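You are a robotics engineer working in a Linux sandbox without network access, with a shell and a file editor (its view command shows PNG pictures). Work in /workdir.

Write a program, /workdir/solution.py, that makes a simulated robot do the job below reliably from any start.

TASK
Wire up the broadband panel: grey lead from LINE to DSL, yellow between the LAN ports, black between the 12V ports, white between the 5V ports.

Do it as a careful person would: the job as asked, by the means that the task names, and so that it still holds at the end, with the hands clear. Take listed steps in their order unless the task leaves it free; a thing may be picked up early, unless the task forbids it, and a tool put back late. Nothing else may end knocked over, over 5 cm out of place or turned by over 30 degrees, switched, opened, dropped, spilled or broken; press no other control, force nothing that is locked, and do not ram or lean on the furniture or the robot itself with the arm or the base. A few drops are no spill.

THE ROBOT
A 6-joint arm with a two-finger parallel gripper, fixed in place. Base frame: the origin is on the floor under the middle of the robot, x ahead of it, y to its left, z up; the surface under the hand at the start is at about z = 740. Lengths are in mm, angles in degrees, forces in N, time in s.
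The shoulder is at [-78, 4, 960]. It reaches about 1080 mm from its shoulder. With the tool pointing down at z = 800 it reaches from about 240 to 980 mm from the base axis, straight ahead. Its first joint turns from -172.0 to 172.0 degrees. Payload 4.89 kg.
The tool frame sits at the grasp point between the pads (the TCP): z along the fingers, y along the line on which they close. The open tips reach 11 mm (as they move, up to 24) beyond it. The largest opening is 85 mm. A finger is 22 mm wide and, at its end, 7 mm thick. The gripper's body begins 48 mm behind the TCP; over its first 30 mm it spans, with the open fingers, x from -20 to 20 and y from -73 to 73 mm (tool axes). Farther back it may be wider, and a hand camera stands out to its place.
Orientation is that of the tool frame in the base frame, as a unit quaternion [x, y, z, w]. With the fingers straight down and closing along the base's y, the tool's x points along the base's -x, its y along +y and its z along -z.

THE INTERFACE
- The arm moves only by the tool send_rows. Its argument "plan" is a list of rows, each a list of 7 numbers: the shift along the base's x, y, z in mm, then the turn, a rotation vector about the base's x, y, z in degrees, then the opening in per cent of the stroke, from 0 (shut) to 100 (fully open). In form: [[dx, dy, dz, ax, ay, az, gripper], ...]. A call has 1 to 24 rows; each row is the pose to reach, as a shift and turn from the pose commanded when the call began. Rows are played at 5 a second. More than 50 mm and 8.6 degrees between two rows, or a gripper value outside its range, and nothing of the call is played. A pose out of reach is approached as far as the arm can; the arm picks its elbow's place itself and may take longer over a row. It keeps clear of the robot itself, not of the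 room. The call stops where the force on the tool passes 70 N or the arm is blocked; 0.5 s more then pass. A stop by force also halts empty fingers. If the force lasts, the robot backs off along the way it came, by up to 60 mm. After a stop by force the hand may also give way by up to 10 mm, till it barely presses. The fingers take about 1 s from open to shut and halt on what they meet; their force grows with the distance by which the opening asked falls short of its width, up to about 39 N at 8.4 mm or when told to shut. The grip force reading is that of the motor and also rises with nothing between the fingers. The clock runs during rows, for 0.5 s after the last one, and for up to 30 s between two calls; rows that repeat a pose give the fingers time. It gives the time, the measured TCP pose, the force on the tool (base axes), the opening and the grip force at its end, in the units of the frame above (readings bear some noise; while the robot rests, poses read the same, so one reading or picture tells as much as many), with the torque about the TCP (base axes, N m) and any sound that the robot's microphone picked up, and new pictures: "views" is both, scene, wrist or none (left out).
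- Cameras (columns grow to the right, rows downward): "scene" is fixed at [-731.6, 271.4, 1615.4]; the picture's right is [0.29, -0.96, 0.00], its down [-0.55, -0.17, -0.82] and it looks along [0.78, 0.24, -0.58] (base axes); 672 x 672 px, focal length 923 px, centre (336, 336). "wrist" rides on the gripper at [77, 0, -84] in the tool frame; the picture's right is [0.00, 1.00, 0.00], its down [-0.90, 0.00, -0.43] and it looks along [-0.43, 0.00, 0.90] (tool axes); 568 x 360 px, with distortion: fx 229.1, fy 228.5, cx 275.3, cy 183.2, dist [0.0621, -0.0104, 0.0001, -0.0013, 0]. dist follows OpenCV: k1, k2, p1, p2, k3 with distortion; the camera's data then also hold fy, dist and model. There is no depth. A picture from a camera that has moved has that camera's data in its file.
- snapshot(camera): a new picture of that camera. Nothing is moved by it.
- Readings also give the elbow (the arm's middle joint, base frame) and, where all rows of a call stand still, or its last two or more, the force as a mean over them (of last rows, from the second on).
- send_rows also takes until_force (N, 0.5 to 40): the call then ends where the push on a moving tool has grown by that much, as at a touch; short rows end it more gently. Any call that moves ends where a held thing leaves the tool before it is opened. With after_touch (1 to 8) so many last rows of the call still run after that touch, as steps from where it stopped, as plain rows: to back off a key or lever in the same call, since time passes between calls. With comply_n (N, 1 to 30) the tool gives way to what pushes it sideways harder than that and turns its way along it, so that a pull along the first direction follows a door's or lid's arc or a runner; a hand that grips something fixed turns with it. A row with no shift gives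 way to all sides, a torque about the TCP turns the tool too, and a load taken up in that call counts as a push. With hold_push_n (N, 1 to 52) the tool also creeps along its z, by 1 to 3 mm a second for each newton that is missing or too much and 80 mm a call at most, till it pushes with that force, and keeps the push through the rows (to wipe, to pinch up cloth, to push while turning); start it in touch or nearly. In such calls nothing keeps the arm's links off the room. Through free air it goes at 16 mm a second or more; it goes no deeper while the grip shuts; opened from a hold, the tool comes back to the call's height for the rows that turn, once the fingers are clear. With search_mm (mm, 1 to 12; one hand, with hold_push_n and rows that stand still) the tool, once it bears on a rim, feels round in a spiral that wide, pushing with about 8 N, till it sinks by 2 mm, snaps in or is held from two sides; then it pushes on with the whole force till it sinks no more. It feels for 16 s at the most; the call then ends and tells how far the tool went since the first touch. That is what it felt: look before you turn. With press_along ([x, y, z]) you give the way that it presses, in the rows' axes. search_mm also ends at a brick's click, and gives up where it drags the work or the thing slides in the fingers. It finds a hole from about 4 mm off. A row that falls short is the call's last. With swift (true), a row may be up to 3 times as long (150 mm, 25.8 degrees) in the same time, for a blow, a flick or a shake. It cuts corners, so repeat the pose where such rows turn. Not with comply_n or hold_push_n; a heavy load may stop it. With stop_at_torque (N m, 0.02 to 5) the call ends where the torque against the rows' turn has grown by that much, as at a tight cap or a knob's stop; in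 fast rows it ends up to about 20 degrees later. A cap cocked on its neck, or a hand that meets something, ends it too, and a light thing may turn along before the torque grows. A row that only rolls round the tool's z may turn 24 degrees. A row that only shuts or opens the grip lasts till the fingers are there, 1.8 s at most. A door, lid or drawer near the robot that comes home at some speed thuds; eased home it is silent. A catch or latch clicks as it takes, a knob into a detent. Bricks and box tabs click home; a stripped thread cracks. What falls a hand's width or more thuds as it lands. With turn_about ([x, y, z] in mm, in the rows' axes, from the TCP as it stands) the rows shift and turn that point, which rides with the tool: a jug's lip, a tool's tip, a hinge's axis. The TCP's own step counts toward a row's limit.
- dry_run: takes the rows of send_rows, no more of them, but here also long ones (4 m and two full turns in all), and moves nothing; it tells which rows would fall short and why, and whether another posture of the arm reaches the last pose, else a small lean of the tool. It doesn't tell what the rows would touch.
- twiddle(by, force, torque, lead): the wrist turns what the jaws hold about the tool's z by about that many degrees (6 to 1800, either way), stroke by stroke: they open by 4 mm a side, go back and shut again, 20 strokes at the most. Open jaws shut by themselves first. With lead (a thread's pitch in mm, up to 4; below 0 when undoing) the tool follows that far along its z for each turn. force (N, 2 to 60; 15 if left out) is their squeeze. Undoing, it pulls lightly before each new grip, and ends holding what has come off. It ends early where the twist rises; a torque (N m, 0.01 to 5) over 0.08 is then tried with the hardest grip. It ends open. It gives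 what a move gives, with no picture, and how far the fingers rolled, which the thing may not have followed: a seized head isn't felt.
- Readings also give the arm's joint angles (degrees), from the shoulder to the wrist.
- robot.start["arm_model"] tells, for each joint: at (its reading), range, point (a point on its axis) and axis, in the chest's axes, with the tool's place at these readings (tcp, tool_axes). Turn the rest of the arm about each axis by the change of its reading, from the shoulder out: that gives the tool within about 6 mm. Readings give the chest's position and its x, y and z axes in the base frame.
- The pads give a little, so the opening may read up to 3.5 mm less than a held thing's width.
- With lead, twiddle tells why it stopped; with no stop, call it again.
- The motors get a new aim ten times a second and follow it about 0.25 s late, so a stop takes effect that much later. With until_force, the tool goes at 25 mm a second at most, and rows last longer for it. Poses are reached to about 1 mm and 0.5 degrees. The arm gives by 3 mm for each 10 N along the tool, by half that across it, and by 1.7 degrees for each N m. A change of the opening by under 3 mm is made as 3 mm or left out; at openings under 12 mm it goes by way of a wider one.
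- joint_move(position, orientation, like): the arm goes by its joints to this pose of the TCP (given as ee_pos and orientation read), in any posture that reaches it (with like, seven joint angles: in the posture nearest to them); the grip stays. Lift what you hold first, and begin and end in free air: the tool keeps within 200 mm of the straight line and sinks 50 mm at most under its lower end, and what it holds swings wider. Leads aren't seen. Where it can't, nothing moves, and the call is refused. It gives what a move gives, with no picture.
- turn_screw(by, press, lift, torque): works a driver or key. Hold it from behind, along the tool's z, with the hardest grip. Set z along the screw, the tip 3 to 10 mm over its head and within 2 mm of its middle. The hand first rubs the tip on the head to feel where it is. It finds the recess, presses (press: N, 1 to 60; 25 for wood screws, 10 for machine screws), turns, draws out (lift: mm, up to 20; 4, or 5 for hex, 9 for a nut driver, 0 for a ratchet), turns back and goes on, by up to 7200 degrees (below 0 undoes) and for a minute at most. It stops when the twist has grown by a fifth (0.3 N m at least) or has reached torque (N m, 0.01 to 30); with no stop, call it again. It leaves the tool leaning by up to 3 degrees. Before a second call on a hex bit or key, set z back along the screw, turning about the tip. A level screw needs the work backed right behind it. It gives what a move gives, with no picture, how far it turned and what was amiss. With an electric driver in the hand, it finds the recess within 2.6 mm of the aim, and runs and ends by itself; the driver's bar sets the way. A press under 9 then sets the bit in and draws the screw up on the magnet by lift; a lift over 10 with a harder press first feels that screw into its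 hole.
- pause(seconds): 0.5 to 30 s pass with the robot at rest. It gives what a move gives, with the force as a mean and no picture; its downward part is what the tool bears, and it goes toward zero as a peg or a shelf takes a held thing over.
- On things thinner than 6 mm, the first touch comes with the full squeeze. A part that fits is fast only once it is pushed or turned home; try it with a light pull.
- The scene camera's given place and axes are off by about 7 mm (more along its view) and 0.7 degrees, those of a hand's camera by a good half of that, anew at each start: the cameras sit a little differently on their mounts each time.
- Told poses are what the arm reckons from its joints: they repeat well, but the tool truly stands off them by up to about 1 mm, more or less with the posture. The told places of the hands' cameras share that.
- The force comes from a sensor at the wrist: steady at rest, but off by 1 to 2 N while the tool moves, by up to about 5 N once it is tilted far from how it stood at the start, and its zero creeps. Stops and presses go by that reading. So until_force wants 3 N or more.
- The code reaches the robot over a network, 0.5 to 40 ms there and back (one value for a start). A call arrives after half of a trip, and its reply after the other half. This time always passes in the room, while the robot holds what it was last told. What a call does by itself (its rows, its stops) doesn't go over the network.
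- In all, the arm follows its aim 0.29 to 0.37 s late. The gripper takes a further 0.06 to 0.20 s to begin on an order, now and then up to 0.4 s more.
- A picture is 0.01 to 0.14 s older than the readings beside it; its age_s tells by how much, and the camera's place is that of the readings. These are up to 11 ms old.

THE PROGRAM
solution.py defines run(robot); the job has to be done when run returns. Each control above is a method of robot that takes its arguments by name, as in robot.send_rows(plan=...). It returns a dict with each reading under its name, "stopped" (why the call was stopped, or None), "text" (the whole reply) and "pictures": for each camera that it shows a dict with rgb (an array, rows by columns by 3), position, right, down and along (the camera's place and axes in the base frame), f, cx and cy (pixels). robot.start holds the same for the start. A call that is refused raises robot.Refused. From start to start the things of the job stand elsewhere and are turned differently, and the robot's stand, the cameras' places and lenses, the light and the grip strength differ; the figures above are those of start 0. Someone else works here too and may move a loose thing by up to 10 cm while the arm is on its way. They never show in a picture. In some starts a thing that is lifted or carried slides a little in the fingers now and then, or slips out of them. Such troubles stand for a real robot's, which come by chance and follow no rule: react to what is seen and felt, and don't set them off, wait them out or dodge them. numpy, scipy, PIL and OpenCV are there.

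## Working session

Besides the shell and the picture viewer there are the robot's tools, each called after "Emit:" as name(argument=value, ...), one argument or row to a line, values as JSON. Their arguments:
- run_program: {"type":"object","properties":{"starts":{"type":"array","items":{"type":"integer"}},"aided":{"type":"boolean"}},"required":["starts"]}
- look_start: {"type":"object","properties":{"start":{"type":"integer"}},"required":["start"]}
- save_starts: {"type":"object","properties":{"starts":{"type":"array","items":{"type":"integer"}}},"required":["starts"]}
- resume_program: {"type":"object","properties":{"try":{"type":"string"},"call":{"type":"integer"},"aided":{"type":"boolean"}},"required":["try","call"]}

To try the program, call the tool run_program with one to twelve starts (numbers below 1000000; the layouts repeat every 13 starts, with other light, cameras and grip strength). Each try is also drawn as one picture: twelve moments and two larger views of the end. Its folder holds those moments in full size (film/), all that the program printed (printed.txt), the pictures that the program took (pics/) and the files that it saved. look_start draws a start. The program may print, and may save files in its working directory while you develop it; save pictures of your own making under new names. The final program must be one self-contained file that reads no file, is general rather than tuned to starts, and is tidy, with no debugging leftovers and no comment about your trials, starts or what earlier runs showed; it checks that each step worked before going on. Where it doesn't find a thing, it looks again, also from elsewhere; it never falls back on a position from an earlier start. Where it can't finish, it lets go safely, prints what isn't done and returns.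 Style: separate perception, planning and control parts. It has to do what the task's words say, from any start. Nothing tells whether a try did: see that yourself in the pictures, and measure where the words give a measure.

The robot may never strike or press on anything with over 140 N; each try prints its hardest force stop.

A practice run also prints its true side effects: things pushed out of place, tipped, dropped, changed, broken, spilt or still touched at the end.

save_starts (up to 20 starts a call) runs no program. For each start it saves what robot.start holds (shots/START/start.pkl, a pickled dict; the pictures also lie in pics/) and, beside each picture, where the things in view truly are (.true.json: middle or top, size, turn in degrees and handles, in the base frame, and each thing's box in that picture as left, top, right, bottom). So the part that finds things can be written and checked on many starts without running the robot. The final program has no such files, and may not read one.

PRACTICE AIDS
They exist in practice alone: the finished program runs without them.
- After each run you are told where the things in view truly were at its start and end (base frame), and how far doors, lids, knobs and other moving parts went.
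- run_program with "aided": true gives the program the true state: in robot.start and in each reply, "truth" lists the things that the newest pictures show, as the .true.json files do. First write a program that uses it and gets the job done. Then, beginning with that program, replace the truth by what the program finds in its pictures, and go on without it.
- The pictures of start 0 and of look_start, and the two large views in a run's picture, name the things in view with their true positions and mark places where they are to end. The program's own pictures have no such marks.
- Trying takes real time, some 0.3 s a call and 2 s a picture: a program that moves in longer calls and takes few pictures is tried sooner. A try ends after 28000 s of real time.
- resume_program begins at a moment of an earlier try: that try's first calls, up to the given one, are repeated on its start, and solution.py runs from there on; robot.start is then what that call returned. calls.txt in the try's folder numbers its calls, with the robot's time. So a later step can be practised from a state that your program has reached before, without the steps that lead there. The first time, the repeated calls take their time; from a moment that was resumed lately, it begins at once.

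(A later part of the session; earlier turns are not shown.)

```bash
        return len(points) and self.scene.at(self.scene.depth_in(~self.scene.cord_of(lead)), points).min() < distance

    def in_the_way(self, lead):
        """Whether this lead lies across the yellow one, or where that will hang."""
        plugs = self.loose(lead)
        if self.anchor(lead) or not plugs:
            return not self.anchor(lead)
        points = np.linspace(plugs[0].middle, self.far_end(plugs[0]), 30)
        return under_loop(points).max() > 0 or self.touches(YELLOW, points, 6)

    def tidying(self, leads):
        return min((step for lead in leads if self.in_the_way(lead) for step in self.freeing(lead, 0.0)),
                   key=lambda step: step.cost, default=None)

    def connecting(self, lead):
        for port in lead.ports:
            if self.seated.get(port, 0.0) > STANDOUT_LIMIT:
                return self.replugging(lead, port, 0.0)
        steps = list(self.plugging(lead))
        if all(step.cost > 7 for step in steps):
            steps += self.freeing(lead, 7.0)
            if self.anchor(lead):
                steps.append(self.replugging(lead, self.anchor(lead), 18.0))
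            middles = [plug.middle for plug in self.loose(lead)]
            for other in LEADS:
                if other is not lead and self.anchor(other) is None and self.touches(other, middles, 28):
                    steps += self.freeing(other, 10.0)
        return min(steps, key=lambda step: step.cost, default=None)


'''
open(p,'w').write(head+body)

p='src/f_control.py'; s=open(p).read()
s=s.replace("self.wrist_range[0] + 7 <","self.wrist_range[0] + 4 <").replace("self.wrist_range[1] - 7","self.wrist_range[1] - 4")
a=s.index('def push_home'); b=s.index('    # Looking')
s=s[:a]+'''def push_home(arm, grasp, port):
    """Plug the held plug in, from before the port. True once it has clicked or bears on its seat;
    otherwise it is drawn back again."""
    length, ahead = port.kind.tip[0], np.array([1.0, 0.0, 0.0])
    ready = grasp.holding((-length - 5 - BODY_LENGTH / 2, port.y, PORT_HEIGHT), 0.0)
    front, clicks = grasp.held(grasp.plug.point), arm.clicks

    def depth():
        return arm.pose.frame.outward(front)[0] + length

    def push():
        return rest - arm.force[0]

    def unload():
        for _ in range(4):
            if push() > 3:
                arm.nudge(-ahead * push() / 4.0)

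    def press():
        """Go on in short steps, till the plug bears on its seat, or stays on the rim, or jams."""
        while arm.width > EMPTY_WIDTH and gap(arm.pose, port.kind.width, np.array(PANEL_SOLIDS)) > 0.3:
            limit = 22 if arm.clicks > clicks else 52 if depth() > 2.5 else 12
            if push() > limit or not arm.nudge(ahead * 2.2):
                break
        return arm.clicks > clicks or (push() > 45 and abs(depth() - length) < 1.5)

    for search in (4.0, 8.0):
        arm.go(ready, stride=12)
        arm.go(ready)
        rest = arm.force[0]
        arm.nudge(ahead * 3.5)
        home = press()
        if not home and depth() < length - 1 and arm.width > EMPTY_WIDTH:
            unload()
            arm.send(arm.rows([arm.pose] * 3), hold_push_n=18, search_mm=search,
                     press_along=[*map(float, arm.frame.axes @ ahead)])
            home = press()
        unload()
        if home:
            return True
        arm.nudge(-ahead * (max(depth(), 0.0) + 5))
        if arm.width < EMPTY_WIDTH:
            break
    return False


class Job:
    """The work, step by step: look, choose a step, do it."""
    SURVEY = ((-265, -170), (-120, -290), (-120, -10), (-120, 265), (-265, 130))
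    WIDER_SURVEY = ((-330, 260), (-360, 0), (-200, -380), (-30, -360), (-200, -100), (-200, 120))

    def __init__(self, robot):
        self.robot, self.arm = robot, Arm(robot)
        self.mount, self.room = np.zeros(6), Room()
        self.seated, self.tried = {}, []
        self.held = None

    def missing(self, ports):
        return [port for port in ports if self.seated.get(port, np.inf) > STANDOUT_LIMIT]

    def work(self):
        self.calibrate(self.find_panel())
        for _ in range(3):
            for lead in LEADS:
                self.connect(lead)
            self.inspect(PORTS)
            if not self.missing(PORTS):
                break
        self.travel(Pose(np.array([-200.0, 0.0, 300.0])))

'''+s[b:]
a=s.index('    def survey(self')
s=s[:a]+'''    def survey(self, places, views=()):
        """Look over the table and return a planner for what lies there."""
        self.arm.set_opening(WIDE)
        poses = [Pose(np.array([x, y, 215.0])) for x, y in places]
        if np.linalg.norm(poses[-1].point - self.arm.pose.point) < np.linalg.norm(poses[0].point - self.arm.pose.point):
            poses.reverse()
        views = [*views, *(self.view_from(pose) for pose in poses if self.arm.confirms([pose]))]
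        return self.planner_for(Scene(views, [lead for lead in LEADS if self.missing(lead.ports)]))

    def planner_for(self, scene):
        planner = Planner(scene, self.seated, self.arm, self.tried)
        self.room = planner.room
        return planner

    def inspect(self, ports):
        """Look at ports from above and note how their plugs sit; one that doesn't seem home gets more looks."""
        view = None
        for port in sorted(ports, key=lambda port: port.y):
            lead, standouts = next(lead for lead in LEADS if port in lead.ports), []
            for offset in (30, -35, 70):
                if standouts or view is None or abs(view.camera.centre[1] - port.y) > 60:
                    view = self.view_from(Pose(np.array([10.0, port.y + offset, 240.0])))
                standout = measure_standout(view, lead, port)
                standouts.append(np.inf if standout is None else standout)
                if standouts[-1] <= STANDOUT_LIMIT:
                    break
            self.seated[port] = min(standouts)
            if np.isinf(self.seated[port]):
                del self.seated[port]
        self.room = Room(self.seated, self.room.clutter)

    def look_closely(self, rough, planner):
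        """The grasp for a plug, planned anew from close pictures."""
        views = [self.view_from(pose) for pose in plan_looks(rough, self.room, self.arm)]
        plug = measure_plug(views, rough.plug, {port.kind for port in planner.free_ports(rough.plug.lead)})
        if plug is None:
            raise Setback("the plug is not where it was seen")
        exact = planner.grasp(plug, True, views) if rough.exact else None
        loose = planner.grasp(plug, False, views) if exact is None or exact.cost > 7 else None
        grasp = loose if loose and (exact is None or loose.cost + 5 < exact.cost) else exact
        if grasp is None:
            raise Setback("there is no room for the fingers")
        return grasp

    # Acting

    def connect(self, lead):
        """Do one step after another till both of a lead's plugs are in, or no step is left to try."""
        tidyings = 0
        for _ in range(18):
            if not self.missing(lead.ports):
                return
            try:
                planner = self.survey(self.SURVEY)
                if planner.free_ports(lead) and not planner.loose(lead):
                    planner = self.survey(self.WIDER_SURVEY, planner.scene.views)
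                step = None
                if lead is YELLOW and planner.anchor(lead) is None and tidyings < 7:
                    step = planner.tidying((BLACK, WHITE))
                    tidyings += 1
                step = step or planner.connecting(lead)
                if step is None or step.cost > 45:
                    return print(f"{lead.colour} lead: there is no way to get at it")
                self.tried.append(step)
                self.do(step, planner)
            except Setback as setback:
                print(f"{lead.colour} lead: {setback}")
                self.give_back()

    def do(self, step, planner):
        if step.action == "rake":
            return self.rake(*step.place)
        if step.action == "replug":
            self.unplug(step.grasp, step.port)
            planner = self.planner_for(planner.scene)
            return self.deliver(planner, step.port, step.place - [30, 0, 0])
        grasp = self.look_closely(step.grasp, planner)
        if planner.carriage(grasp).to_table() is None:
            raise Setback("there is no room to lay the plug")
        self.pick(grasp)
        self.deliver(planner, step.port if grasp.exact else None, grasp.plug.middle)

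    def close_on(self, grasp):
        """Bring the fingers round a plug and shut them."""
        arm = self.arm
        arm.set_opening(grasp.opening)
        self.travel(grasp.approach)
        arm.go(grasp.pose.backed(18), stride=25)
        if not arm.follow([grasp.pose], stride=4, until_force=6):
            arm.nudge(UP * 0.8)
        if arm.pose.point[2] > grasp.pose.point[2] + 5:
            raise Setback("the fingers met something")
        arm.set_opening(0.0)
        arm.nudge(np.zeros(3))
        if not BODY_HEIGHT - 1.3 < arm.width < max(kind.width for kind in grasp.plug.lead.kinds) + 1.3:
            raise Setback(f"the fingers closed to {arm.width} mm")
        self.held = replace(grasp, pose=arm.pose)

    def pick(self, grasp):
        self.close_on(grasp)
        self.carry([self.arm.pose.shifted(20 * UP)], 8)

    def unplug(self, grasp, port):
        self.close_on(grasp)
        self.arm.go(self.arm.pose.shifted([-30, 0, 0]), stride=3)
        if self.arm.width < EMPTY_WIDTH:
            self.held = None
            raise Setback("the fingers slid off the plug")
        del self.seated[port]

    def carry(self, poses, guard=None):
        """Take the held plug through these poses; with a guard, stop where the lead pulls that hard."""
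        arm = self.arm
        arrived = arm.follow(self.room.way(arm.pose, poses, arm.width), stride=16, **({"until_force": guard} if guard else {}))
        if arm.width < EMPTY_WIDTH:
            self.held = None
            raise Setback("the plug slipped out of the fingers")
        if not arrived:
            raise Setback(f"the lead was caught ({arm.reading['stopped']})")

    def deliver(self, planner, port, start):
        """Plug the held plug in, if a port is given and that works; else lay it down, off its side if it is on it."""
        grasp, width = self.held, self.arm.width
        lead, carriage = grasp.plug.lead, planner.carriage(grasp)
        guard = 6 if carriage.anchor else None
        fitting = [other for other in planner.free_ports(lead) if abs(other.kind.width - width) < 1.4 - 0.2 * (other.kind.width < width)]
        self.carry(carriage.rise(start, grasp.heading, planner.far_end(grasp.plug)), guard or 10)
        if port and fitting:
            port = port if port in fitting else fitting[0]
            poses, far = carriage.to_port(port) or (None, None)
            if poses:
                self.carry(poses, guard)
                if push_home(self.arm, grasp, port):
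                    self.seated[port] = 0.0
                    self.let_go()
                    return self.inspect([port])
                print(f"{lead.colour} lead: the plug didn't go into the port {port.name}")
                self.carry([poses[-1], *carriage.rise(np.array([-70, port.y, CLEAR_HEIGHT]), 0.0, far)], guard or 10)
        on_its_side = width < BODY_HEIGHT + 0.35 and not grasp.plug.kind.round
        poses = on_its_side and carriage.to_table(np.copysign(50, grasp.plug.roll)) or carriage.to_table()
        if not poses:
            raise Setback("there is no room to lay the plug")
        self.carry(poses[:-1], guard)
        self.arm.follow(poses[-1:], stride=4, until_force=5)
        self.let_go()

    def give_back(self):
        """After a setback, lower a held plug to the table, away from the panel, and let go."""
        arm = self.arm
        if self.held and arm.width > EMPTY_WIDTH:
            pose = arm.pose
            middle = pose.frame.outward(self.held.held(self.held.plug.middle))
            aside = pose.shifted([min(0.0, -150 - middle[0]), 0, 0])
            arm.follow([aside], stride=16, until_force=6)
            arm.follow([arm.pose.shifted(UP * (BODY_HEIGHT / 2 + 2 - middle[2]))], stride=16, until_force=6)
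        self.let_go()

    def let_go(self):
        """Open the fingers and draw them back."""
        arm = self.arm
        self.held = None
        arm.set_opening(WIDE)
        pose = arm.pose
        rise = max(0.0, CLEAR_HEIGHT + 40 - pose.point[2])
        drawn = pose.backed(min(rise, 45.0))
        arm.follow([drawn, replace(drawn.shifted(UP * (pose.point[2] + rise - drawn.point[2])), roll=0.0)], stride=20)

'''+s[s.index('    def rake(self'):]
s=s.replace('''        job.let_go()
    missing = [port.name for port in PORTS if port not in job.seated]''','''        job.give_back()
    missing = [port.name for port in job.missing(PORTS)]''')
s=s.replace('class Setback(Exception):','EMPTY_WIDTH = 10.0\n\n\nclass Setback(Exception):')
open(p,'w').write(s)
E
cat > hooks.py <<'E'


# ---- development hooks ----
import pickle, time, sys, os, traceback
np.set_printoptions(precision=1,suppress=True,linewidth=220)
exec(open('/workdir/dev/load.py').read().split("KINDS=")[1].join(["KINDS=",""]))
DEV=dict(truth=None,views=[],calls=0,setbacks=0,tmax=1250,smax=5)
class Abort(Exception): pass
def _wrap(obj,name,before=None,after=None):
    f=getattr(obj,name) if not isinstance(obj,dict) else obj[name]
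    def g(*a,**k):
        if before: before(*a,**k)
        r=f(*a,**k)
        if after: after(r,*a,**k)
        return r
    if isinstance(obj,dict): obj[name]=g
    else: setattr(obj,name,g)
def T(): return 't%d c%d'%(DEV['job'].arm.reading['time_s'],DEV['calls'])
def pl(p): return '%s%d(%.0f,%.0f,%.0f|%.0f,%.0f,%.0f s%.0f)'%(p.lead.colour[0],p.kind.tip[0],*p.middle,p.heading,p.pitch,p.roll,100*p.score)
def truth(): return truthplugs(DEV['truth'],DEV['job'].arm.frame)
def perr(p):
    t=min(truth(),key=lambda t:np.linalg.norm(t.middle-p.middle),default=None)
    return '' if t is None else ' err%s%s'%(np.r_[t.frame.axes.T@(p.middle-t.middle),wrap(p.heading-t.heading),p.pitch-t.pitch],'' if t.kind==p.kind else ' KIND!')
class Spy:
    def __init__(s,r): s.r=r; s.start=r.start; s.Refused=r.Refused
    def __getattr__(s,n):
        def f(**k):
            r=getattr(s.r,n)(**k); DEV['calls']+=1
            if n=='snapshot':
                DEV['truth']=r.get('truth'); DEV['pic']=r['pictures'][k['camera']]
            if n=='send_rows':
                h=[l for l in r['text'].splitlines() if l.startswith('heard')]
                if r['stopped'] or 'search_mm' in k or (h and 'log' not in DEV): print('   !',T(),str(r['stopped'])[:70],h,r['force'],r['width'])
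                if 'log' in DEV:
                    a=DEV['job'].arm; a.reading=r; q=a.pose.frame.outward(DEV['front'])
                    DEV['log'].append('%s%.0f:%.0f%s'%('S(%.1f,%.1f)'%(q[1]-DEV['port'].y,q[2]-PORT_HEIGHT) if 'search_mm' in k else '',q[0],-a.force[0],'*' if h else ''))
            return r
        return f
def _init(r,job,robot): DEV['job']=job
_wrap(Job,'__init__',after=_init)
def _view(v,job,pose):
    DEV['views'].append(dict(pic=DEV['pic'],tool=(job.arm.pose.frame.origin,job.arm.pose.frame.axes),width=job.arm.width,truth=DEV['truth'],call=DEV['calls'])); v.index=len(DEV['views'])-1
_wrap(Job,'view_from',after=_view)
_wrap(Job,'calibrate',after=lambda r,job,p:print(T(),'panel',job.arm.frame.origin,round(job.arm.frame_heading,2),job.mount))
def _sv(job,*a):
    if job.arm.reading['time_s']>DEV['tmax'] or DEV['setbacks']>DEV['smax']: raise Abort()
_wrap(Job,'survey',before=_sv,after=lambda P,job,*a:print(T(),'v%d'%P.scene.views[0].index,' '.join(pl(p) for p in P.scene.plugs)))
_wrap(Job,'give_back',before=lambda job:DEV.update(setbacks=DEV['setbacks']+1))
_wrap(Job,'do',before=lambda job,s,P:print(' STEP',s.action,s.place[:2].round(),'%.1f'%s.cost,s.grasp and s.grasp.plug.lead.colour,s.port and s.port.name))
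_wrap(globals(),'measure_plug',after=lambda p,V,e,k:print('   close v%s'%[v.index for v in V],p and pl(p)+perr(p)))
def _pick(r,job,g0):
    g=job.held; print('   pick',T(),'exact' if g.exact else 'rough','back'*g.backward,'cost %.1f h%.0f tilt %.0f open %.0f w %.1f dz %.1f'%(g.cost,g.pose.heading,g.pose.tilt,g.opening,job.arm.width,g.pose.point[2]-g0.pose.point[2]))
_wrap(Job,'close_on',after=_pick)
_wrap(Carriage,'to_port',after=lambda r,c,port:r and r[1] is not None and print('   land',r[1][:2].round()))
_wrap(Job,'let_go',before=lambda job:job.held and job.arm.pose.point[2]<70 and print('   laid',job.arm.pose.point.round(),round(job.arm.pose.heading),round(job.arm.pose.roll)))
_wrap(Job,'inspect',after=lambda r,job,ports:print('   seat',T(),[round(job.seated.get(p,np.nan),1) for p in ports]))
def _push0(arm,g,port):
    if DEV['job'].robot.start.get('truth') is not None:
        DEV['job'].robot.snapshot(camera='wrist'); p=replace(g.plug,point=arm.pose.frame.outward(g.held(g.plug.point)),heading=0,pitch=0,roll=0)
        print('   inhand',perr(p))
    DEV.update(log=[],front=g.held(g.plug.point),port=port)
_wrap(globals(),'push_home',before=_push0,after=lambda r,arm,g,port:print('   push',port.name,r,' '.join(DEV.pop('log')[3:])))
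_run=run
def run(robot):
    t0=time.process_time(); out=sys.stdout; sys.stdout=open('log.txt','w',buffering=1)
    try: _run(Spy(robot))
    except Abort: print('ABORT')
    except Exception: print(traceback.format_exc())
    finally:
        j=DEV['job']; pickle.dump(dict(views=DEV['views'],frame=(j.arm.frame.origin,j.arm.frame.axes),mount=j.mount),open('views.pkl','wb')); print(T(),'cpu %.0f'%(time.process_time()-t0))
        sys.stdout.close(); sys.stdout=out; L=open('log.txt').read().splitlines()
        print('\n'.join([l for l in L if ' lead: ' in l or l.startswith('Stopped')][:8]+L[-3:]))
E
./build.sh dev; cd ..; python -c "import solution"; cat dev/t_p.py
```

```text
1782 ../solution.py
import os; os.environ['OPENBLAS_NUM_THREADS']='1'
exec(open('/workdir/dev/load.py').read())
import time
class Reach:
    allows=lambda s,p:-150<p.heading<195
    confirms=lambda s,p:True
def show(s): return s and '%s %s %.1f %s %s'%(s.action,s.place.round(),s.cost,s.grasp and s.grasp.plug.colour,s.port and s.port.name)
for i in RUNS:
    V=[v for v in load5(i) if v.tag=='over']; S=Scene(V,LEADS); t0=time.time()
    P=Planner(S,set(),Reach(),[]); a=P.connecting(GREY); t1=time.time(); b=P.tidying((BLACK,WHITE))
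    print(i,show(a),'|',show(b),b and b.grasp and plan_laying(b.grasp,S,P.room,Reach(),None),'%.1f %.1f'%(t1-t0,time.time()-t1))
```

```bash
cd /workdir; ls; ls dev dev/src; wc -l dev/src/*; cat dev/build.sh
```

```text
dev
pics
runs
shots
solution.py
start0
dev:
__pycache__
ba.pkl
build.sh
cal.pkl
common.py
crop.py
e1.py
e2.py
e3.py
e4.py
e5.py
e6.py
geo.py
hooks.py
load.py
lv.py
mont.py
src
src_v1
t_ba.py
t_c.py
t_d.py
t_d2.py
t_fing.py
t_h.py
t_joint.py
t_joint2.py
t_o.py
t_p.py
t_panel.py
t_s.py

dev/src:
a_model.py
b_view.py
c_panel.py
d_plugs.py
e_plan.py
f_control.py
  231 dev/src/a_model.py
  140 dev/src/b_view.py
  188 dev/src/c_panel.py
  351 dev/src/d_plugs.py
  379 dev/src/e_plan.py
  421 dev/src/f_control.py
 1710 total
#!/bin/sh
cd /workdir/dev
cat src/[a-y]_*.py > ../solution.py
[ "$1" = dev ] && cat hooks.py >> ../solution.py
python -c "import ast;ast.parse(open('/workdir/solution.py').read())" && wc -l ../solution.py
```

```bash
cd /workdir/dev; cat src/a_model.py src/b_view.py src/c_panel.py
```

```text
"""Wire up the broadband panel: grey, yellow, black and white lead, in this order.

Lengths are in mm, angles in degrees and forces in N. Once the panel is found, all geometry is
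in the panel frame: the origin is on the table under the middle of the boxes' fronts, x points
into the panel, y to the left and z up.
"""
import copy
import itertools
from dataclasses import dataclass, replace
from functools import cached_property, lru_cache

import cv2
import numpy as np
from scipy.optimize import least_squares
from scipy.spatial.transform import Rotation

# ----------------------------------------------------------------------------------------------
# The shapes of the things
# ----------------------------------------------------------------------------------------------

TABLE_HEIGHT = 740.0
PORT_HEIGHT = 62.3
BOX_BOTTOM, BOX_DEPTH = 32.0, 42.0
BODY_LENGTH, BODY_HEIGHT, BODY_RADIUS = 28.0, 13.0, 2.7
TAIL_END = 38.0
PAD_HALF_WIDTH = 11.0


@dataclass(frozen=True)
class Kind:
    """A kind of plug: the width of its body and the length, width and height of its tip."""
    width: float
    tip: tuple
    round: bool = False
    contacts: bool = False


PHONE = Kind(14.0, (11.0, 10.0, 6.0), contacts=True)
NETWORK = Kind(16.0, (13.0, 12.0, 8.0), contacts=True)
BARREL = Kind(14.0, (10.0, 5.5, 5.5), round=True)
USB = Kind(16.0, (9.0, 11.4, 3.0))
MICRO = Kind(14.0, (6.0, 6.8, 1.8))


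@dataclass(frozen=True)
class Port:
    """A socket: its place along the panel, its opening, and whether it has a bright rim."""
    name: str
    y: float
    kind: Kind
    hole: tuple
    rim: bool


@dataclass(frozen=True, eq=False)
class Lead:
    """A lead: its colour, its look and range of brightness in pictures, the distance between its plugs'
    middles when it lies straight, and its two ports, the left one first."""
    colour: str
    look: str
    lightness: tuple
    span: float
    ports: tuple

    @property
    def kinds(self):
        return tuple(dict.fromkeys(port.kind for port in self.ports))

    def side(self, port):
        """1 if its other port lies to the left of this one, -1 if to the right."""
        return -1 if port is self.ports[0] else 1


LEADS = GREY, YELLOW, BLACK, WHITE = (
    Lead("grey", "pale", (0.82, 1.23), 232.0,
         (Port("LINE", 238.0, PHONE, (10.6, 7.6), False), Port("DSL", 158.0, PHONE, (10.6, 7.6), True))),
    Lead("yellow", "yellow", (0.5, 3.0), 460.0,
         (Port("router LAN", 96.0, NETWORK, (12.7, 9.2), True), Port("receiver LAN", -238.0, NETWORK, (12.7, 9.2), True))),
    Lead("black", "black", (0.0, 0.7), 232.0,
         (Port("router 12V", 34.0, BARREL, (6.3, 6.3), True), Port("power unit 12V", -37.0, BARREL, (6.3, 6.3), False))),
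    Lead("white", "pale", (1.23, 3.0), 232.0,
         (Port("power unit 5V", -93.0, USB, (12.8, 5.3), False), Port("receiver 5V", -166.0, MICRO, (8.6, 3.2), True))),
)
PORTS = tuple(port for lead in LEADS for port in lead.ports)

# The boxes on the board: left edge, right edge, top, and how they look.
BOXES = ((271.0, 203.0, 116.0, "pale"), (190.0, 3.0, 166.0, "dark"),
         (-12.0, -117.0, 131.0, "pale"), (-132.0, -272.0, 140.0, "blue"))
PANEL_SOLIDS = tuple(((0.0, right, BOX_BOTTOM), (BOX_DEPTH, left, top)) for left, right, top, _ in BOXES) + (
    ((BOX_DEPTH, -292.0, 0.0), (BOX_DEPTH + 14.0, 292.0, 205.0)),
    ((BOX_DEPTH, -292.0, 0.0), (BOX_DEPTH + 90.0, 292.0, 14.0)))


def finger_reach(opening):
    """How far the finger tips reach beyond the TCP."""
    return float(np.interp(opening, (0, 14, 30, 45, 60, 85), (24.5, 24.4, 23.7, 22.0, 19.0, 11.0)))


def hand_solids(opening):
    """The hand and the wrist as boxes (low corner, high corner) in the tool frame; the fingers come first."""
    half, tip = opening / 2, finger_reach(opening)
    knuckle = 63.0 + opening / 8
    finger = [(11, half, half + 7.5, tip - 38, tip),
              (9, half, half + 13, tip - 22, tip - 6),
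              (13, half, half + 19, tip - 42, tip - 22),
              (19, max(half - 12, 0), half + 32, tip - 56, tip - 42),
              (20, 0, (half + 32 + knuckle) / 2, -52, tip - 56),
              (20, 0, knuckle, -96, -52)]
    solids = [((-x, min(s * a, s * b), low), (x, max(s * a, s * b), high))
              for x, a, b, low, high in finger for s in (-1, 1)]
    return solids + [((-30, -40, -100), (30, 40, -70)), ((-39, -39, -150), (39, 39, -100)),
                     ((-46, -46, -295), (46, 46, -150)), ((40, -20, -135), (106, 20, -76))]


# ----------------------------------------------------------------------------------------------
# Geometry
# ----------------------------------------------------------------------------------------------

UP = np.array([0.0, 0.0, 1.0])


def turn(heading=0.0, pitch=0.0, roll=0.0):
    """The axes of a thing whose x points at this heading, raised by pitch and rolled about itself."""
    (a, b, c), (p, q, r) = (wave(np.radians([heading, pitch, roll])) for wave in (np.cos, np.sin))
    return (np.array([[a, -p, 0], [p, a, 0], [0, 0, 1]]) @ np.array([[b, 0, -q], [0, 1, 0], [q, 0, b]])
            @ np.array([[1, 0, 0], [0, c, -r], [0, r, c]]))


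def wrap(angle):
    return (angle + 180.0) % 360.0 - 180.0


def bearing(start, end):
    return np.degrees(np.arctan2(end[1] - start[1], end[0] - start[0]))


def corners(low, high):
    return np.array(list(itertools.product(*zip(low, high))), float)


def ramp(value, low, high):
    """0 at low, 1 at high, linear in between."""
    return np.clip((value - low) / (high - low), 0.0, 1.0)


@dataclass(frozen=True, eq=False)
class Frame:
    """A frame within another one: its origin, and its axes as columns."""
    origin: np.ndarray
    axes: np.ndarray

    def outward(self, points):
        return np.asarray(points, float) @ self.axes.T + self.origin

    def inward(self, points):
        return (np.asarray(points, float) - self.origin) @ self.axes


@dataclass(frozen=True, eq=False)
class Pose:
    """A pose of the tool. The fingers point down, leaning by tilt toward the heading, with the
    camera behind them; roll leans them about the heading."""
    point: np.ndarray
    heading: float = 0.0
    tilt: float = 0.0
    roll: float = 0.0

    @cached_property
    def frame(self):
        axes = turn(self.heading, 0.0, self.roll) @ turn(0.0, self.tilt) @ np.diag([-1.0, 1.0, -1.0])
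        return Frame(np.asarray(self.point, float), axes)

    def shifted(self, shift):
        return replace(self, point=self.frame.origin + shift)

    def backed(self, distance):
        """Drawn back along the fingers."""
        return self.shifted(-distance * self.frame.axes[:, 2])

    def placing(self, tool_point, where):
        """This attitude, placed so that a point given in the tool frame comes to lie at where."""
        return replace(self, point=np.asarray(where, float) - self.frame.axes @ tool_point)

    def way_to(self, other, stride, angle):
        """The poses on the straight way to another one, at most this far and this angle apart."""
        start, end = (np.r_[pose.point, pose.heading, pose.tilt, pose.roll] for pose in (self, other))
        count = max(np.linalg.norm((end - start)[:3]) / stride, np.linalg.norm((end - start)[3:]) / angle, 1)
        return [Pose(row[:3], *row[3:]) for row in np.linspace(start, end, int(np.ceil(count)) + 1)[1:]]


def along(waypoints, stride, angle):
    """The poses on the way through these waypoints, without the first one."""
    return [pose for start, end in zip(waypoints, waypoints[1:]) for pose in start.way_to(end, stride, angle)]


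@dataclass(frozen=True, eq=False)
class Plug:
    """A plug as seen: the middle of its body's front face, and the way it points."""
    lead: Lead
    kind: Kind
    point: np.ndarray
    heading: float
    pitch: float = 0.0
    roll: float = 0.0
    score: float = 0.0

    @cached_property
    def frame(self):
        return Frame(np.asarray(self.point, float), turn(self.heading, self.pitch, self.roll))

    @property
    def middle(self):
        return self.frame.outward([-BODY_LENGTH / 2, 0, 0])

    @property
    def tail(self):
        return self.frame.outward([-TAIL_END, 0, 0])

    def solids(self, margin=0.0):
        """Its body, tip and tail as boxes in its own frame."""
        length, width, height = self.kind.tip
        boxes = ((-BODY_LENGTH, 0, self.kind.width, BODY_HEIGHT), (0, length, width, height), (-TAIL_END, 0, 8, 8))
        return [(np.array([rear, -wide / 2, -high / 2]) - margin, np.array([front, wide / 2, high / 2]) + margin)
                for rear, front, wide, high in boxes]

    def changed(self, step):
        """Shifted by step[:3] along its own axes, and turned about its middle by step[3:6]."""
        turned = replace(self, heading=self.heading + step[3], pitch=self.pitch + step[4], roll=self.roll + step[5])
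        return replace(turned, point=self.middle + self.frame.axes @ step[:3] + turned.frame.axes[:, 0] * BODY_LENGTH / 2)


# ----------------------------------------------------------------------------------------------
# Perception: pictures
# ----------------------------------------------------------------------------------------------

def sample(image, pixels):
    """The image's values at these pixel places, interpolated."""
    flat = np.asarray(pixels, np.float32).reshape(-1, 2)
    padded = np.concatenate([flat, np.zeros((-len(flat) % 1024, 2), np.float32)]).reshape(-1, 1024, 2)
    values = cv2.remap(image, padded, None, cv2.INTER_LINEAR, borderMode=cv2.BORDER_REPLICATE)
    return values.reshape((-1,) + image.shape[2:])[:len(flat)].reshape(np.shape(pixels)[:-1] + image.shape[2:])


def blur(image, sigma):
    return cv2.GaussianBlur(image.astype(np.float32), (0, 0), sigma)


def grow(mask, radius):
    disc = cv2.getStructuringElement(cv2.MORPH_ELLIPSE, (2 * radius + 1, 2 * radius + 1))
    return cv2.dilate(mask.astype(np.uint8), disc) > 0


class Camera:
    """A picture with its camera's place, axes (as rows: right, down, along) and lens."""

    def __init__(self, picture):
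        self.rgb = np.ascontiguousarray(picture["rgb"])
        self.centre = np.array(picture["position"], float)
        u, _, vt = np.linalg.svd(np.array([picture["right"], picture["down"], picture["along"]], float))
        self.axes = u @ vt
        self.lens = np.array([[picture["f"], 0, picture["cx"]], [0, picture.get("fy", picture["f"]), picture["cy"]], [0, 0, 1.0]])
        self.dist = np.array(picture.get("dist", np.zeros(5)), float)

    def posed(self, centre, axes):
        other = copy.copy(self)
        other.centre, other.axes = centre, axes
        return other

    def mounted(self, mount):
        """Corrected by the mount's error: a shift along and a turn about the camera's own axes."""
        return self.posed(self.centre + mount[:3] @ self.axes,
                          Rotation.from_rotvec(mount[3:], degrees=True).as_matrix() @ self.axes)

    def within(self, frame):
        return self.posed(frame.inward(self.centre), self.axes @ frame.axes)

    def project(self, points):
        local = (np.asarray(points, float) - self.centre) @ self.axes.T
        depth = np.maximum(local[..., 2], 1e-3)
        x, y = local[..., 0] / depth, local[..., 1] / depth
        k1, k2, p1, p2, k3 = self.dist
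        r2 = np.minimum(x * x + y * y, 3.0)
        radial = 1 + r2 * (k1 + r2 * (k2 + r2 * k3))
        u = x * radial + 2 * p1 * x * y + p2 * (r2 + 2 * x * x)
        v = y * radial + 2 * p2 * x * y + p1 * (r2 + 2 * y * y)
        return np.stack([u * self.lens[0, 0] + self.lens[0, 2], v * self.lens[1, 1] + self.lens[1, 2]], -1)

    def shows(self, pixels, margin=0):
        size = np.array(self.rgb.shape[1::-1]) - 1
        return ((pixels >= margin) & (pixels <= size - margin)).all(-1)

    def rays(self, pixels):
        flat = cv2.undistortPoints(np.asarray(pixels, float).reshape(-1, 1, 2), self.lens, self.dist).reshape(-1, 2)
        rays = np.c_[flat, np.ones(len(flat))] @ self.axes
        return rays / np.linalg.norm(rays, axis=1, keepdims=True)

    def meets(self, pixels, height):
        """Where these pixels' rays come down to a height; far off if they don't."""
        rays = self.rays(pixels)
        return self.centre + rays * ((height - self.centre[2]) / np.minimum(rays[:, 2:], -1e-3))

    def outline(self, solids, frame=None):
        """The pixels that these boxes cover."""
        mask = np.zeros(self.rgb.shape[:2], np.uint8)
        for low, high in solids:
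            points = np.array(list(itertools.product(*np.linspace(low, high, 5).T)))
            points = points if frame is None else frame.outward(points)
            points = points[(points - self.centre) @ self.axes[2] > 8.0]
            if len(points) > 2:
                hull = cv2.convexHull(np.rint(self.project(points).clip(-3000, 3000) * 8).astype(np.int32))
                cv2.fillConvexPoly(mask, hull, 1, shift=3)
        return mask > 0


class View:
    """A wrist picture in the panel frame, with its colours told apart from the table's."""

    def __init__(self, camera, tool, opening):
        self.camera = camera
        self.clear = ~grow(camera.outline(hand_solids(opening)[:-2], tool) | camera.outline(PANEL_SOLIDS), 2)

    @cached_property
    def table(self):
        """The colour that the bare table has at each pixel."""
        rgb = self.camera.rgb.astype(np.float32) + 8.0
        soft = np.log(blur(rgb, 1.0))
        warm = self.clear & (soft[..., 0] - soft[..., 2] > 0.3) & (soft[..., 1] > 4.2)
        relative = soft - np.median(soft[warm if warm.sum() > 500 else self.clear], axis=0)
        red, green, blue = np.moveaxis(relative, -1, 0)
        table = (abs(blue - 1.8 * green) < 0.2 + 0.3 * abs(green)) & (green - red < 0.085) & (green > -1.5)
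        weight = (self.clear & ~grow(~table, 2)).astype(np.float32)[..., None]
        total, count = 0.0, 1e-9
        for sigma, share in ((5, 1.0), (14, 0.3), (60, 0.01)):
            total = total + share * blur(rgb * weight, sigma)
            count = count + share * blur(weight, sigma)[..., None]
        return np.maximum(total / count, 8.0)

    @cached_property
    def lightness(self):
        """Each pixel's brightness over that of the table as a whole."""
        local = self.table[..., 1]
        return blur((self.camera.rgb[..., 1] + 8.0) / (local ** 0.15 * np.median(local[self.clear]) ** 0.85), 0.6)

    @cached_property
    def looks(self):
        """How much each pixel has each lead's look, and any look but the table's, from 0 to 1."""
        red, green, blue = np.moveaxis(blur((self.camera.rgb + 8.0) / self.table, 0.6), -1, 0)
        cool = ramp((blue - red) / (blue + red), 0.05, 0.22)
        looks = {"black": np.maximum(ramp(red, 0.72, 0.42), cool * ramp(self.lightness, 0.4, 0.3)),
                 "yellow": ramp(np.minimum(green ** 1.5, green) - blue, 0.1, 0.4),
                 "pale": cool * ramp(self.lightness, 0.35, 0.55)}
        return {**looks, "any": np.max([*looks.values(), cool], axis=0)}

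    def read(self, image, points, hidden=None):
        """The image's values at these points; NaN where the hand, the panel or a given mask hides them."""
        pixels = self.camera.project(points)
        clear = self.clear if hidden is None else self.clear & ~hidden
        seen = self.camera.shows(pixels, 1) & (sample(clear.view(np.uint8), pixels) > 0)
        return np.where(seen, sample(image.astype(np.float32, copy=False), pixels), np.nan)


def agreed(readings, quorum=1):
    """The least of several views' readings, and 0 where too few of the views have one."""
    known = np.isfinite(readings)
    return np.where(known.sum(axis=0) >= quorum, np.where(known, readings, 1.0).min(axis=0), 0.0)


def grid(xs, ys, zs):
    return np.stack(np.meshgrid(xs, ys, zs, indexing="ij"), -1).astype(float)


# ----------------------------------------------------------------------------------------------
# Perception: the panel, and how the wrist camera sits on its mount
# ----------------------------------------------------------------------------------------------

def climb(seeds, score, spreads, size=500):
    """The best parameters found by sampling ever closer round the best of the seeds, and their score."""
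    random = np.random.default_rng(0)
    crowd = np.array(seeds, float)
    for spread, keep in zip(spreads, np.geomspace(min(40, size // 12), 3, len(spreads)).astype(int)):
        best = crowd[np.argsort(-score(crowd))[:keep]]
        children = np.repeat(best, size // len(best), axis=0)
        crowd = np.r_[best, children + random.normal(size=children.shape) * spread]
    scores = score(crowd)
    return crowd[scores.argmax()], float(scores.max())


def panel_frame(x, y, z, heading):
    return Frame(np.array([x, y, z], float), turn(heading))


def surface_maps(rgb):
    """How blue, wooden, dark and pale each pixel is."""
    soft = blur(rgb, 1.0)
    warmth, light = np.log((soft[..., 0] + 12) / (soft[..., 2] + 12)), soft.mean(axis=2)
    blue = ramp(warmth, -0.09, -0.41)
    maps = {"blue": blue, "wood": ramp(warmth, 0.26, 0.58) * ramp(light, 30, 70),
            "dark": ramp(light, 90, 50) * (1 - blue), "pale": ramp(warmth, 0.45, 0.21) * ramp(light, 66, 114) * (1 - blue)}
    return {name: blur(values, 2.0) for name, values in maps.items()}


def panel_samples():
    """Groups of points on the panel and before it, with the look that each group should have."""
    groups, wood = [], []
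    for left, right, top, look in BOXES:
        front = [(0, y, z) for y in np.linspace(left - 4, right + 4, 7) for z in (40, 52, 74, 100, top - 4)]
        lid = [(x, y, top) for y in np.linspace(left - 4, right + 4, 5) for x in (8, 34)]
        groups.append((look, np.array(front + lid, float)))
        wood += [(BOX_DEPTH, y, top + 12) for y in (left - 10, right + 10)]
    wood += [(x, y, z) for x, z in ((-40, 0), (-100, 0), (0, 22)) for y in np.linspace(-260, 260, 12)]
    return groups + [("wood", np.array(wood, float))]


def locate_panel(cameras, table):
    """The panel's rough place (x, y, z, heading) in the base frame, from the colours of its boxes; or None."""
    maps, groups = [surface_maps(camera.rgb) for camera in cameras], panel_samples()

    def score(places):
        cos, sin = np.cos(np.radians(places[:, 2:])), np.sin(np.radians(places[:, 2:]))
        total = 0.0
        for look, (x, y, z) in ((look, points.T) for look, points in groups):
            points = np.stack(np.broadcast_arrays(places[:, :1] + cos * x - sin * y,
                                                  places[:, 1:2] + sin * x + cos * y, table + z), -1)
            for camera, looks in zip(cameras, maps):
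                pixels = camera.project(points)
                total = total + np.where(camera.shows(pixels), sample(looks[look], pixels), 0.3).mean(axis=1)
        return total / (len(groups) * len(cameras))

    left, right, top, _ = BOXES[-1]
    blue_middle = np.array([10.0, (left + right) / 2, top - 40])
    seeds = []
    for camera, looks in zip(cameras, maps):
        _, _, stats, middles = cv2.connectedComponentsWithStats((looks["blue"] > 0.5).astype(np.uint8))
        for middle in middles[1:][stats[1:, cv2.CC_STAT_AREA] > 150]:
            point = camera.meets(middle, table + blue_middle[2])[0]
            if np.hypot(*point[:2]) < 1400:
                seeds += [[*(point - turn(heading) @ blue_middle)[:2], heading] for heading in range(-180, 180, 6)]
    if not seeds:
        return None
    (x, y, heading), quality = climb(seeds, score, np.geomspace(25, 2, 9)[:, None] * [1, 1, 0.29], 600)
    return np.array([x, y, table, wrap(heading)]) if quality > 0.5 else None


def peak_offset(before, peak, after):
    """Where the parabola through three samples has its top, in samples from the middle one."""
    return np.clip(0.5 * (before - after) / np.minimum(before - 2 * peak + after, -1e-6), -0.5, 0.5)


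class FingerEdges:
    """The edges of the pads in one picture: they show where the camera sits on the hand."""

    def __init__(self, camera, opening):
        """The camera is given in the tool frame."""
        self.camera = camera
        self.warmth = camera.rgb[..., 0] - np.float32(0.6) * camera.rgb[..., 2]
        tip, rows = finger_reach(opening), []
        for side in (-1, 1):
            y = side * (opening / 2 + 0.4)
            rows += [((-PAD_HALF_WIDTH, y, z), (0, 0, 1), (-1, -3 * side, 0)) for z in np.linspace(tip - 33, tip - 5, 10)]
            rows += [((x, y, tip - 0.1), (1, 0, 0), (0, -side, 0.3)) for x in np.linspace(-7, 7, 6)]
            rows += [((PAD_HALF_WIDTH, y + side * t, tip - 3.2), (0, 1, 0), (0.3, 0, 1)) for t in np.linspace(2.5, 5.5, 6)]
        self.points, along, outward = np.array(rows, float).transpose(1, 0, 2)
        pixels = camera.project(self.points)
        normals = (camera.project(self.points + 0.5 * along) - pixels)[:, ::-1] * [-1, 1]
        signs = np.sign(((camera.project(self.points + 0.3 * outward) - pixels) * normals).sum(axis=1))
        self.normals = normals * (signs / np.linalg.norm(normals, axis=1))[:, None]
        self.found = self.strong = None

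    def contrast(self, shifts):
        """How well the edges fit with the camera shifted by each of these amounts."""
        pixels = self.camera.project(self.points - (shifts @ self.camera.axes)[:, None])
        soft = blur(self.warmth, 1.0)
        return (sample(soft, pixels + 2 * self.normals) - sample(soft, pixels - 2 * self.normals)).mean(axis=1)

    def measure(self, mount):
        pixels = self.camera.mounted(mount).project(self.points)
        steps = np.arange(-3.5, 3.6, 0.25)
        profiles = sample(self.warmth, pixels[:, None] + steps[:, None] * self.normals[:, None])
        slopes = profiles[:, 8:] - profiles[:, :-8]
        rows, best = np.arange(len(slopes)), slopes[:, 1:-1].argmax(axis=1) + 1
        offsets = steps[4 + best] + 0.25 * peak_offset(*(slopes[rows, best + k] for k in (-1, 0, 1)))
        self.found, self.strong = pixels + offsets[:, None] * self.normals, slopes[rows, best] > 15

    def misfit(self, mount):
        return ((self.camera.mounted(mount).project(self.points) - self.found) * self.normals).sum(axis=1) * self.strong


def match_port(camera, port, window):
    """The pixel at which a camera, given in the panel frame, shows a port's middle; or None."""
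    middle, fine = np.array([0.0, port.y, PORT_HEIGHT]), 3
    distance = np.linalg.norm(middle - camera.centre)
    if distance > 330 or not camera.shows(camera.project(middle), 22):
        return None

    def area(margin):
        return np.meshgrid(*(np.arange(-n, n + 1) / fine for n in np.rint((np.array(port.hole) / 2 + margin) * fine)))

    y, z = area(4)
    outside = (np.hypot(y, z) - port.hole[0] / 2 if port.kind.round
               else np.maximum(abs(y) - port.hole[0] / 2, abs(z) - port.hole[1] / 2))
    hole, rim = (ramp(outside, edge + 0.5 / fine, edge - 0.5 / fine) for edge in (0.0, 1.1))
    template = blur(rim - hole if port.rim else -hole, fine * 0.9 * distance / camera.lens[0, 0])
    y, z = area(4 + window)
    front = sample(camera.rgb.min(axis=2).astype(np.float32), camera.project(middle + np.stack([0 * y, y, z], -1)))
    fit = cv2.matchTemplate(front, template, cv2.TM_CCOEFF_NORMED)
    row, column = np.unravel_index(fit.argmax(), fit.shape)
    if fit[row, column] < 0.75 or not (0 < row < fit.shape[0] - 1 and 0 < column < fit.shape[1] - 1):
        return None
    place = np.array([column + peak_offset(*fit[row, column - 1:column + 2]), row + peak_offset(*fit[row - 1:row + 2, column])])
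    return camera.project(middle + np.r_[0.0, (place - (np.array(fit.shape[::-1]) - 1) / 2) / fine])


class Calibration:
    """The panel's place in the base frame and the error of the camera's mount, fitted together."""

    def __init__(self, place, fingers):
        self.place, self.fingers = np.array(place, float), fingers
        steps = np.arange(-12, 12.1)
        shifts = np.array(list(itertools.product(steps, steps, steps[::2])))
        self.mount = np.r_[shifts[sum(edges.contrast(shifts) for edges in fingers).argmax()], 0, 0, 0]
        self.cameras, self.matches = [], []
        for _ in range(2):
            self.fit()

    @property
    def frame(self):
        return panel_frame(*self.place)

    def refine(self, cameras, windows):
        """Take in more pictures of the ports, and search these in ever smaller windows."""
        self.cameras += cameras
        for window in windows:
            placed = [camera.mounted(self.mount).within(self.frame) for camera in self.cameras]
            found = [(index, port, match_port(camera, port, window)) for index, camera in enumerate(placed) for port in PORTS]
            self.matches = [match for match in found if match[2] is not None]
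            self.fit()

    def port_misfits(self, place, mount):
        placed = [camera.mounted(mount).within(panel_frame(*place)) for camera in self.cameras]
        return np.array([placed[index].project([0.0, port.y, PORT_HEIGHT]) - pixel
                         for index, port, pixel in self.matches]).reshape(-1, 2)

    def fit(self):
        def misfits(values):
            place, mount = values[:4], values[4:]
            return np.concatenate([self.port_misfits(place, mount).ravel() / 0.3, (place - self.place) / 100, mount[:3] / 5,
                                   mount[3:] / 0.3] + [edges.misfit(mount) / 0.5 for edges in self.fingers])

        for edges in self.fingers:
            edges.measure(self.mount)
        values = least_squares(misfits, np.r_[self.place, self.mount], loss="soft_l1", x_scale="jac").x
        self.place, self.mount = values[:4], values[4:]

    def confirmed(self):
        """The ports that were seen where the fit puts them."""
        close = np.linalg.norm(self.port_misfits(self.place, self.mount), axis=1) < 1.2
        return {port for (_, port, _), good in zip(self.matches, close) if good}
```

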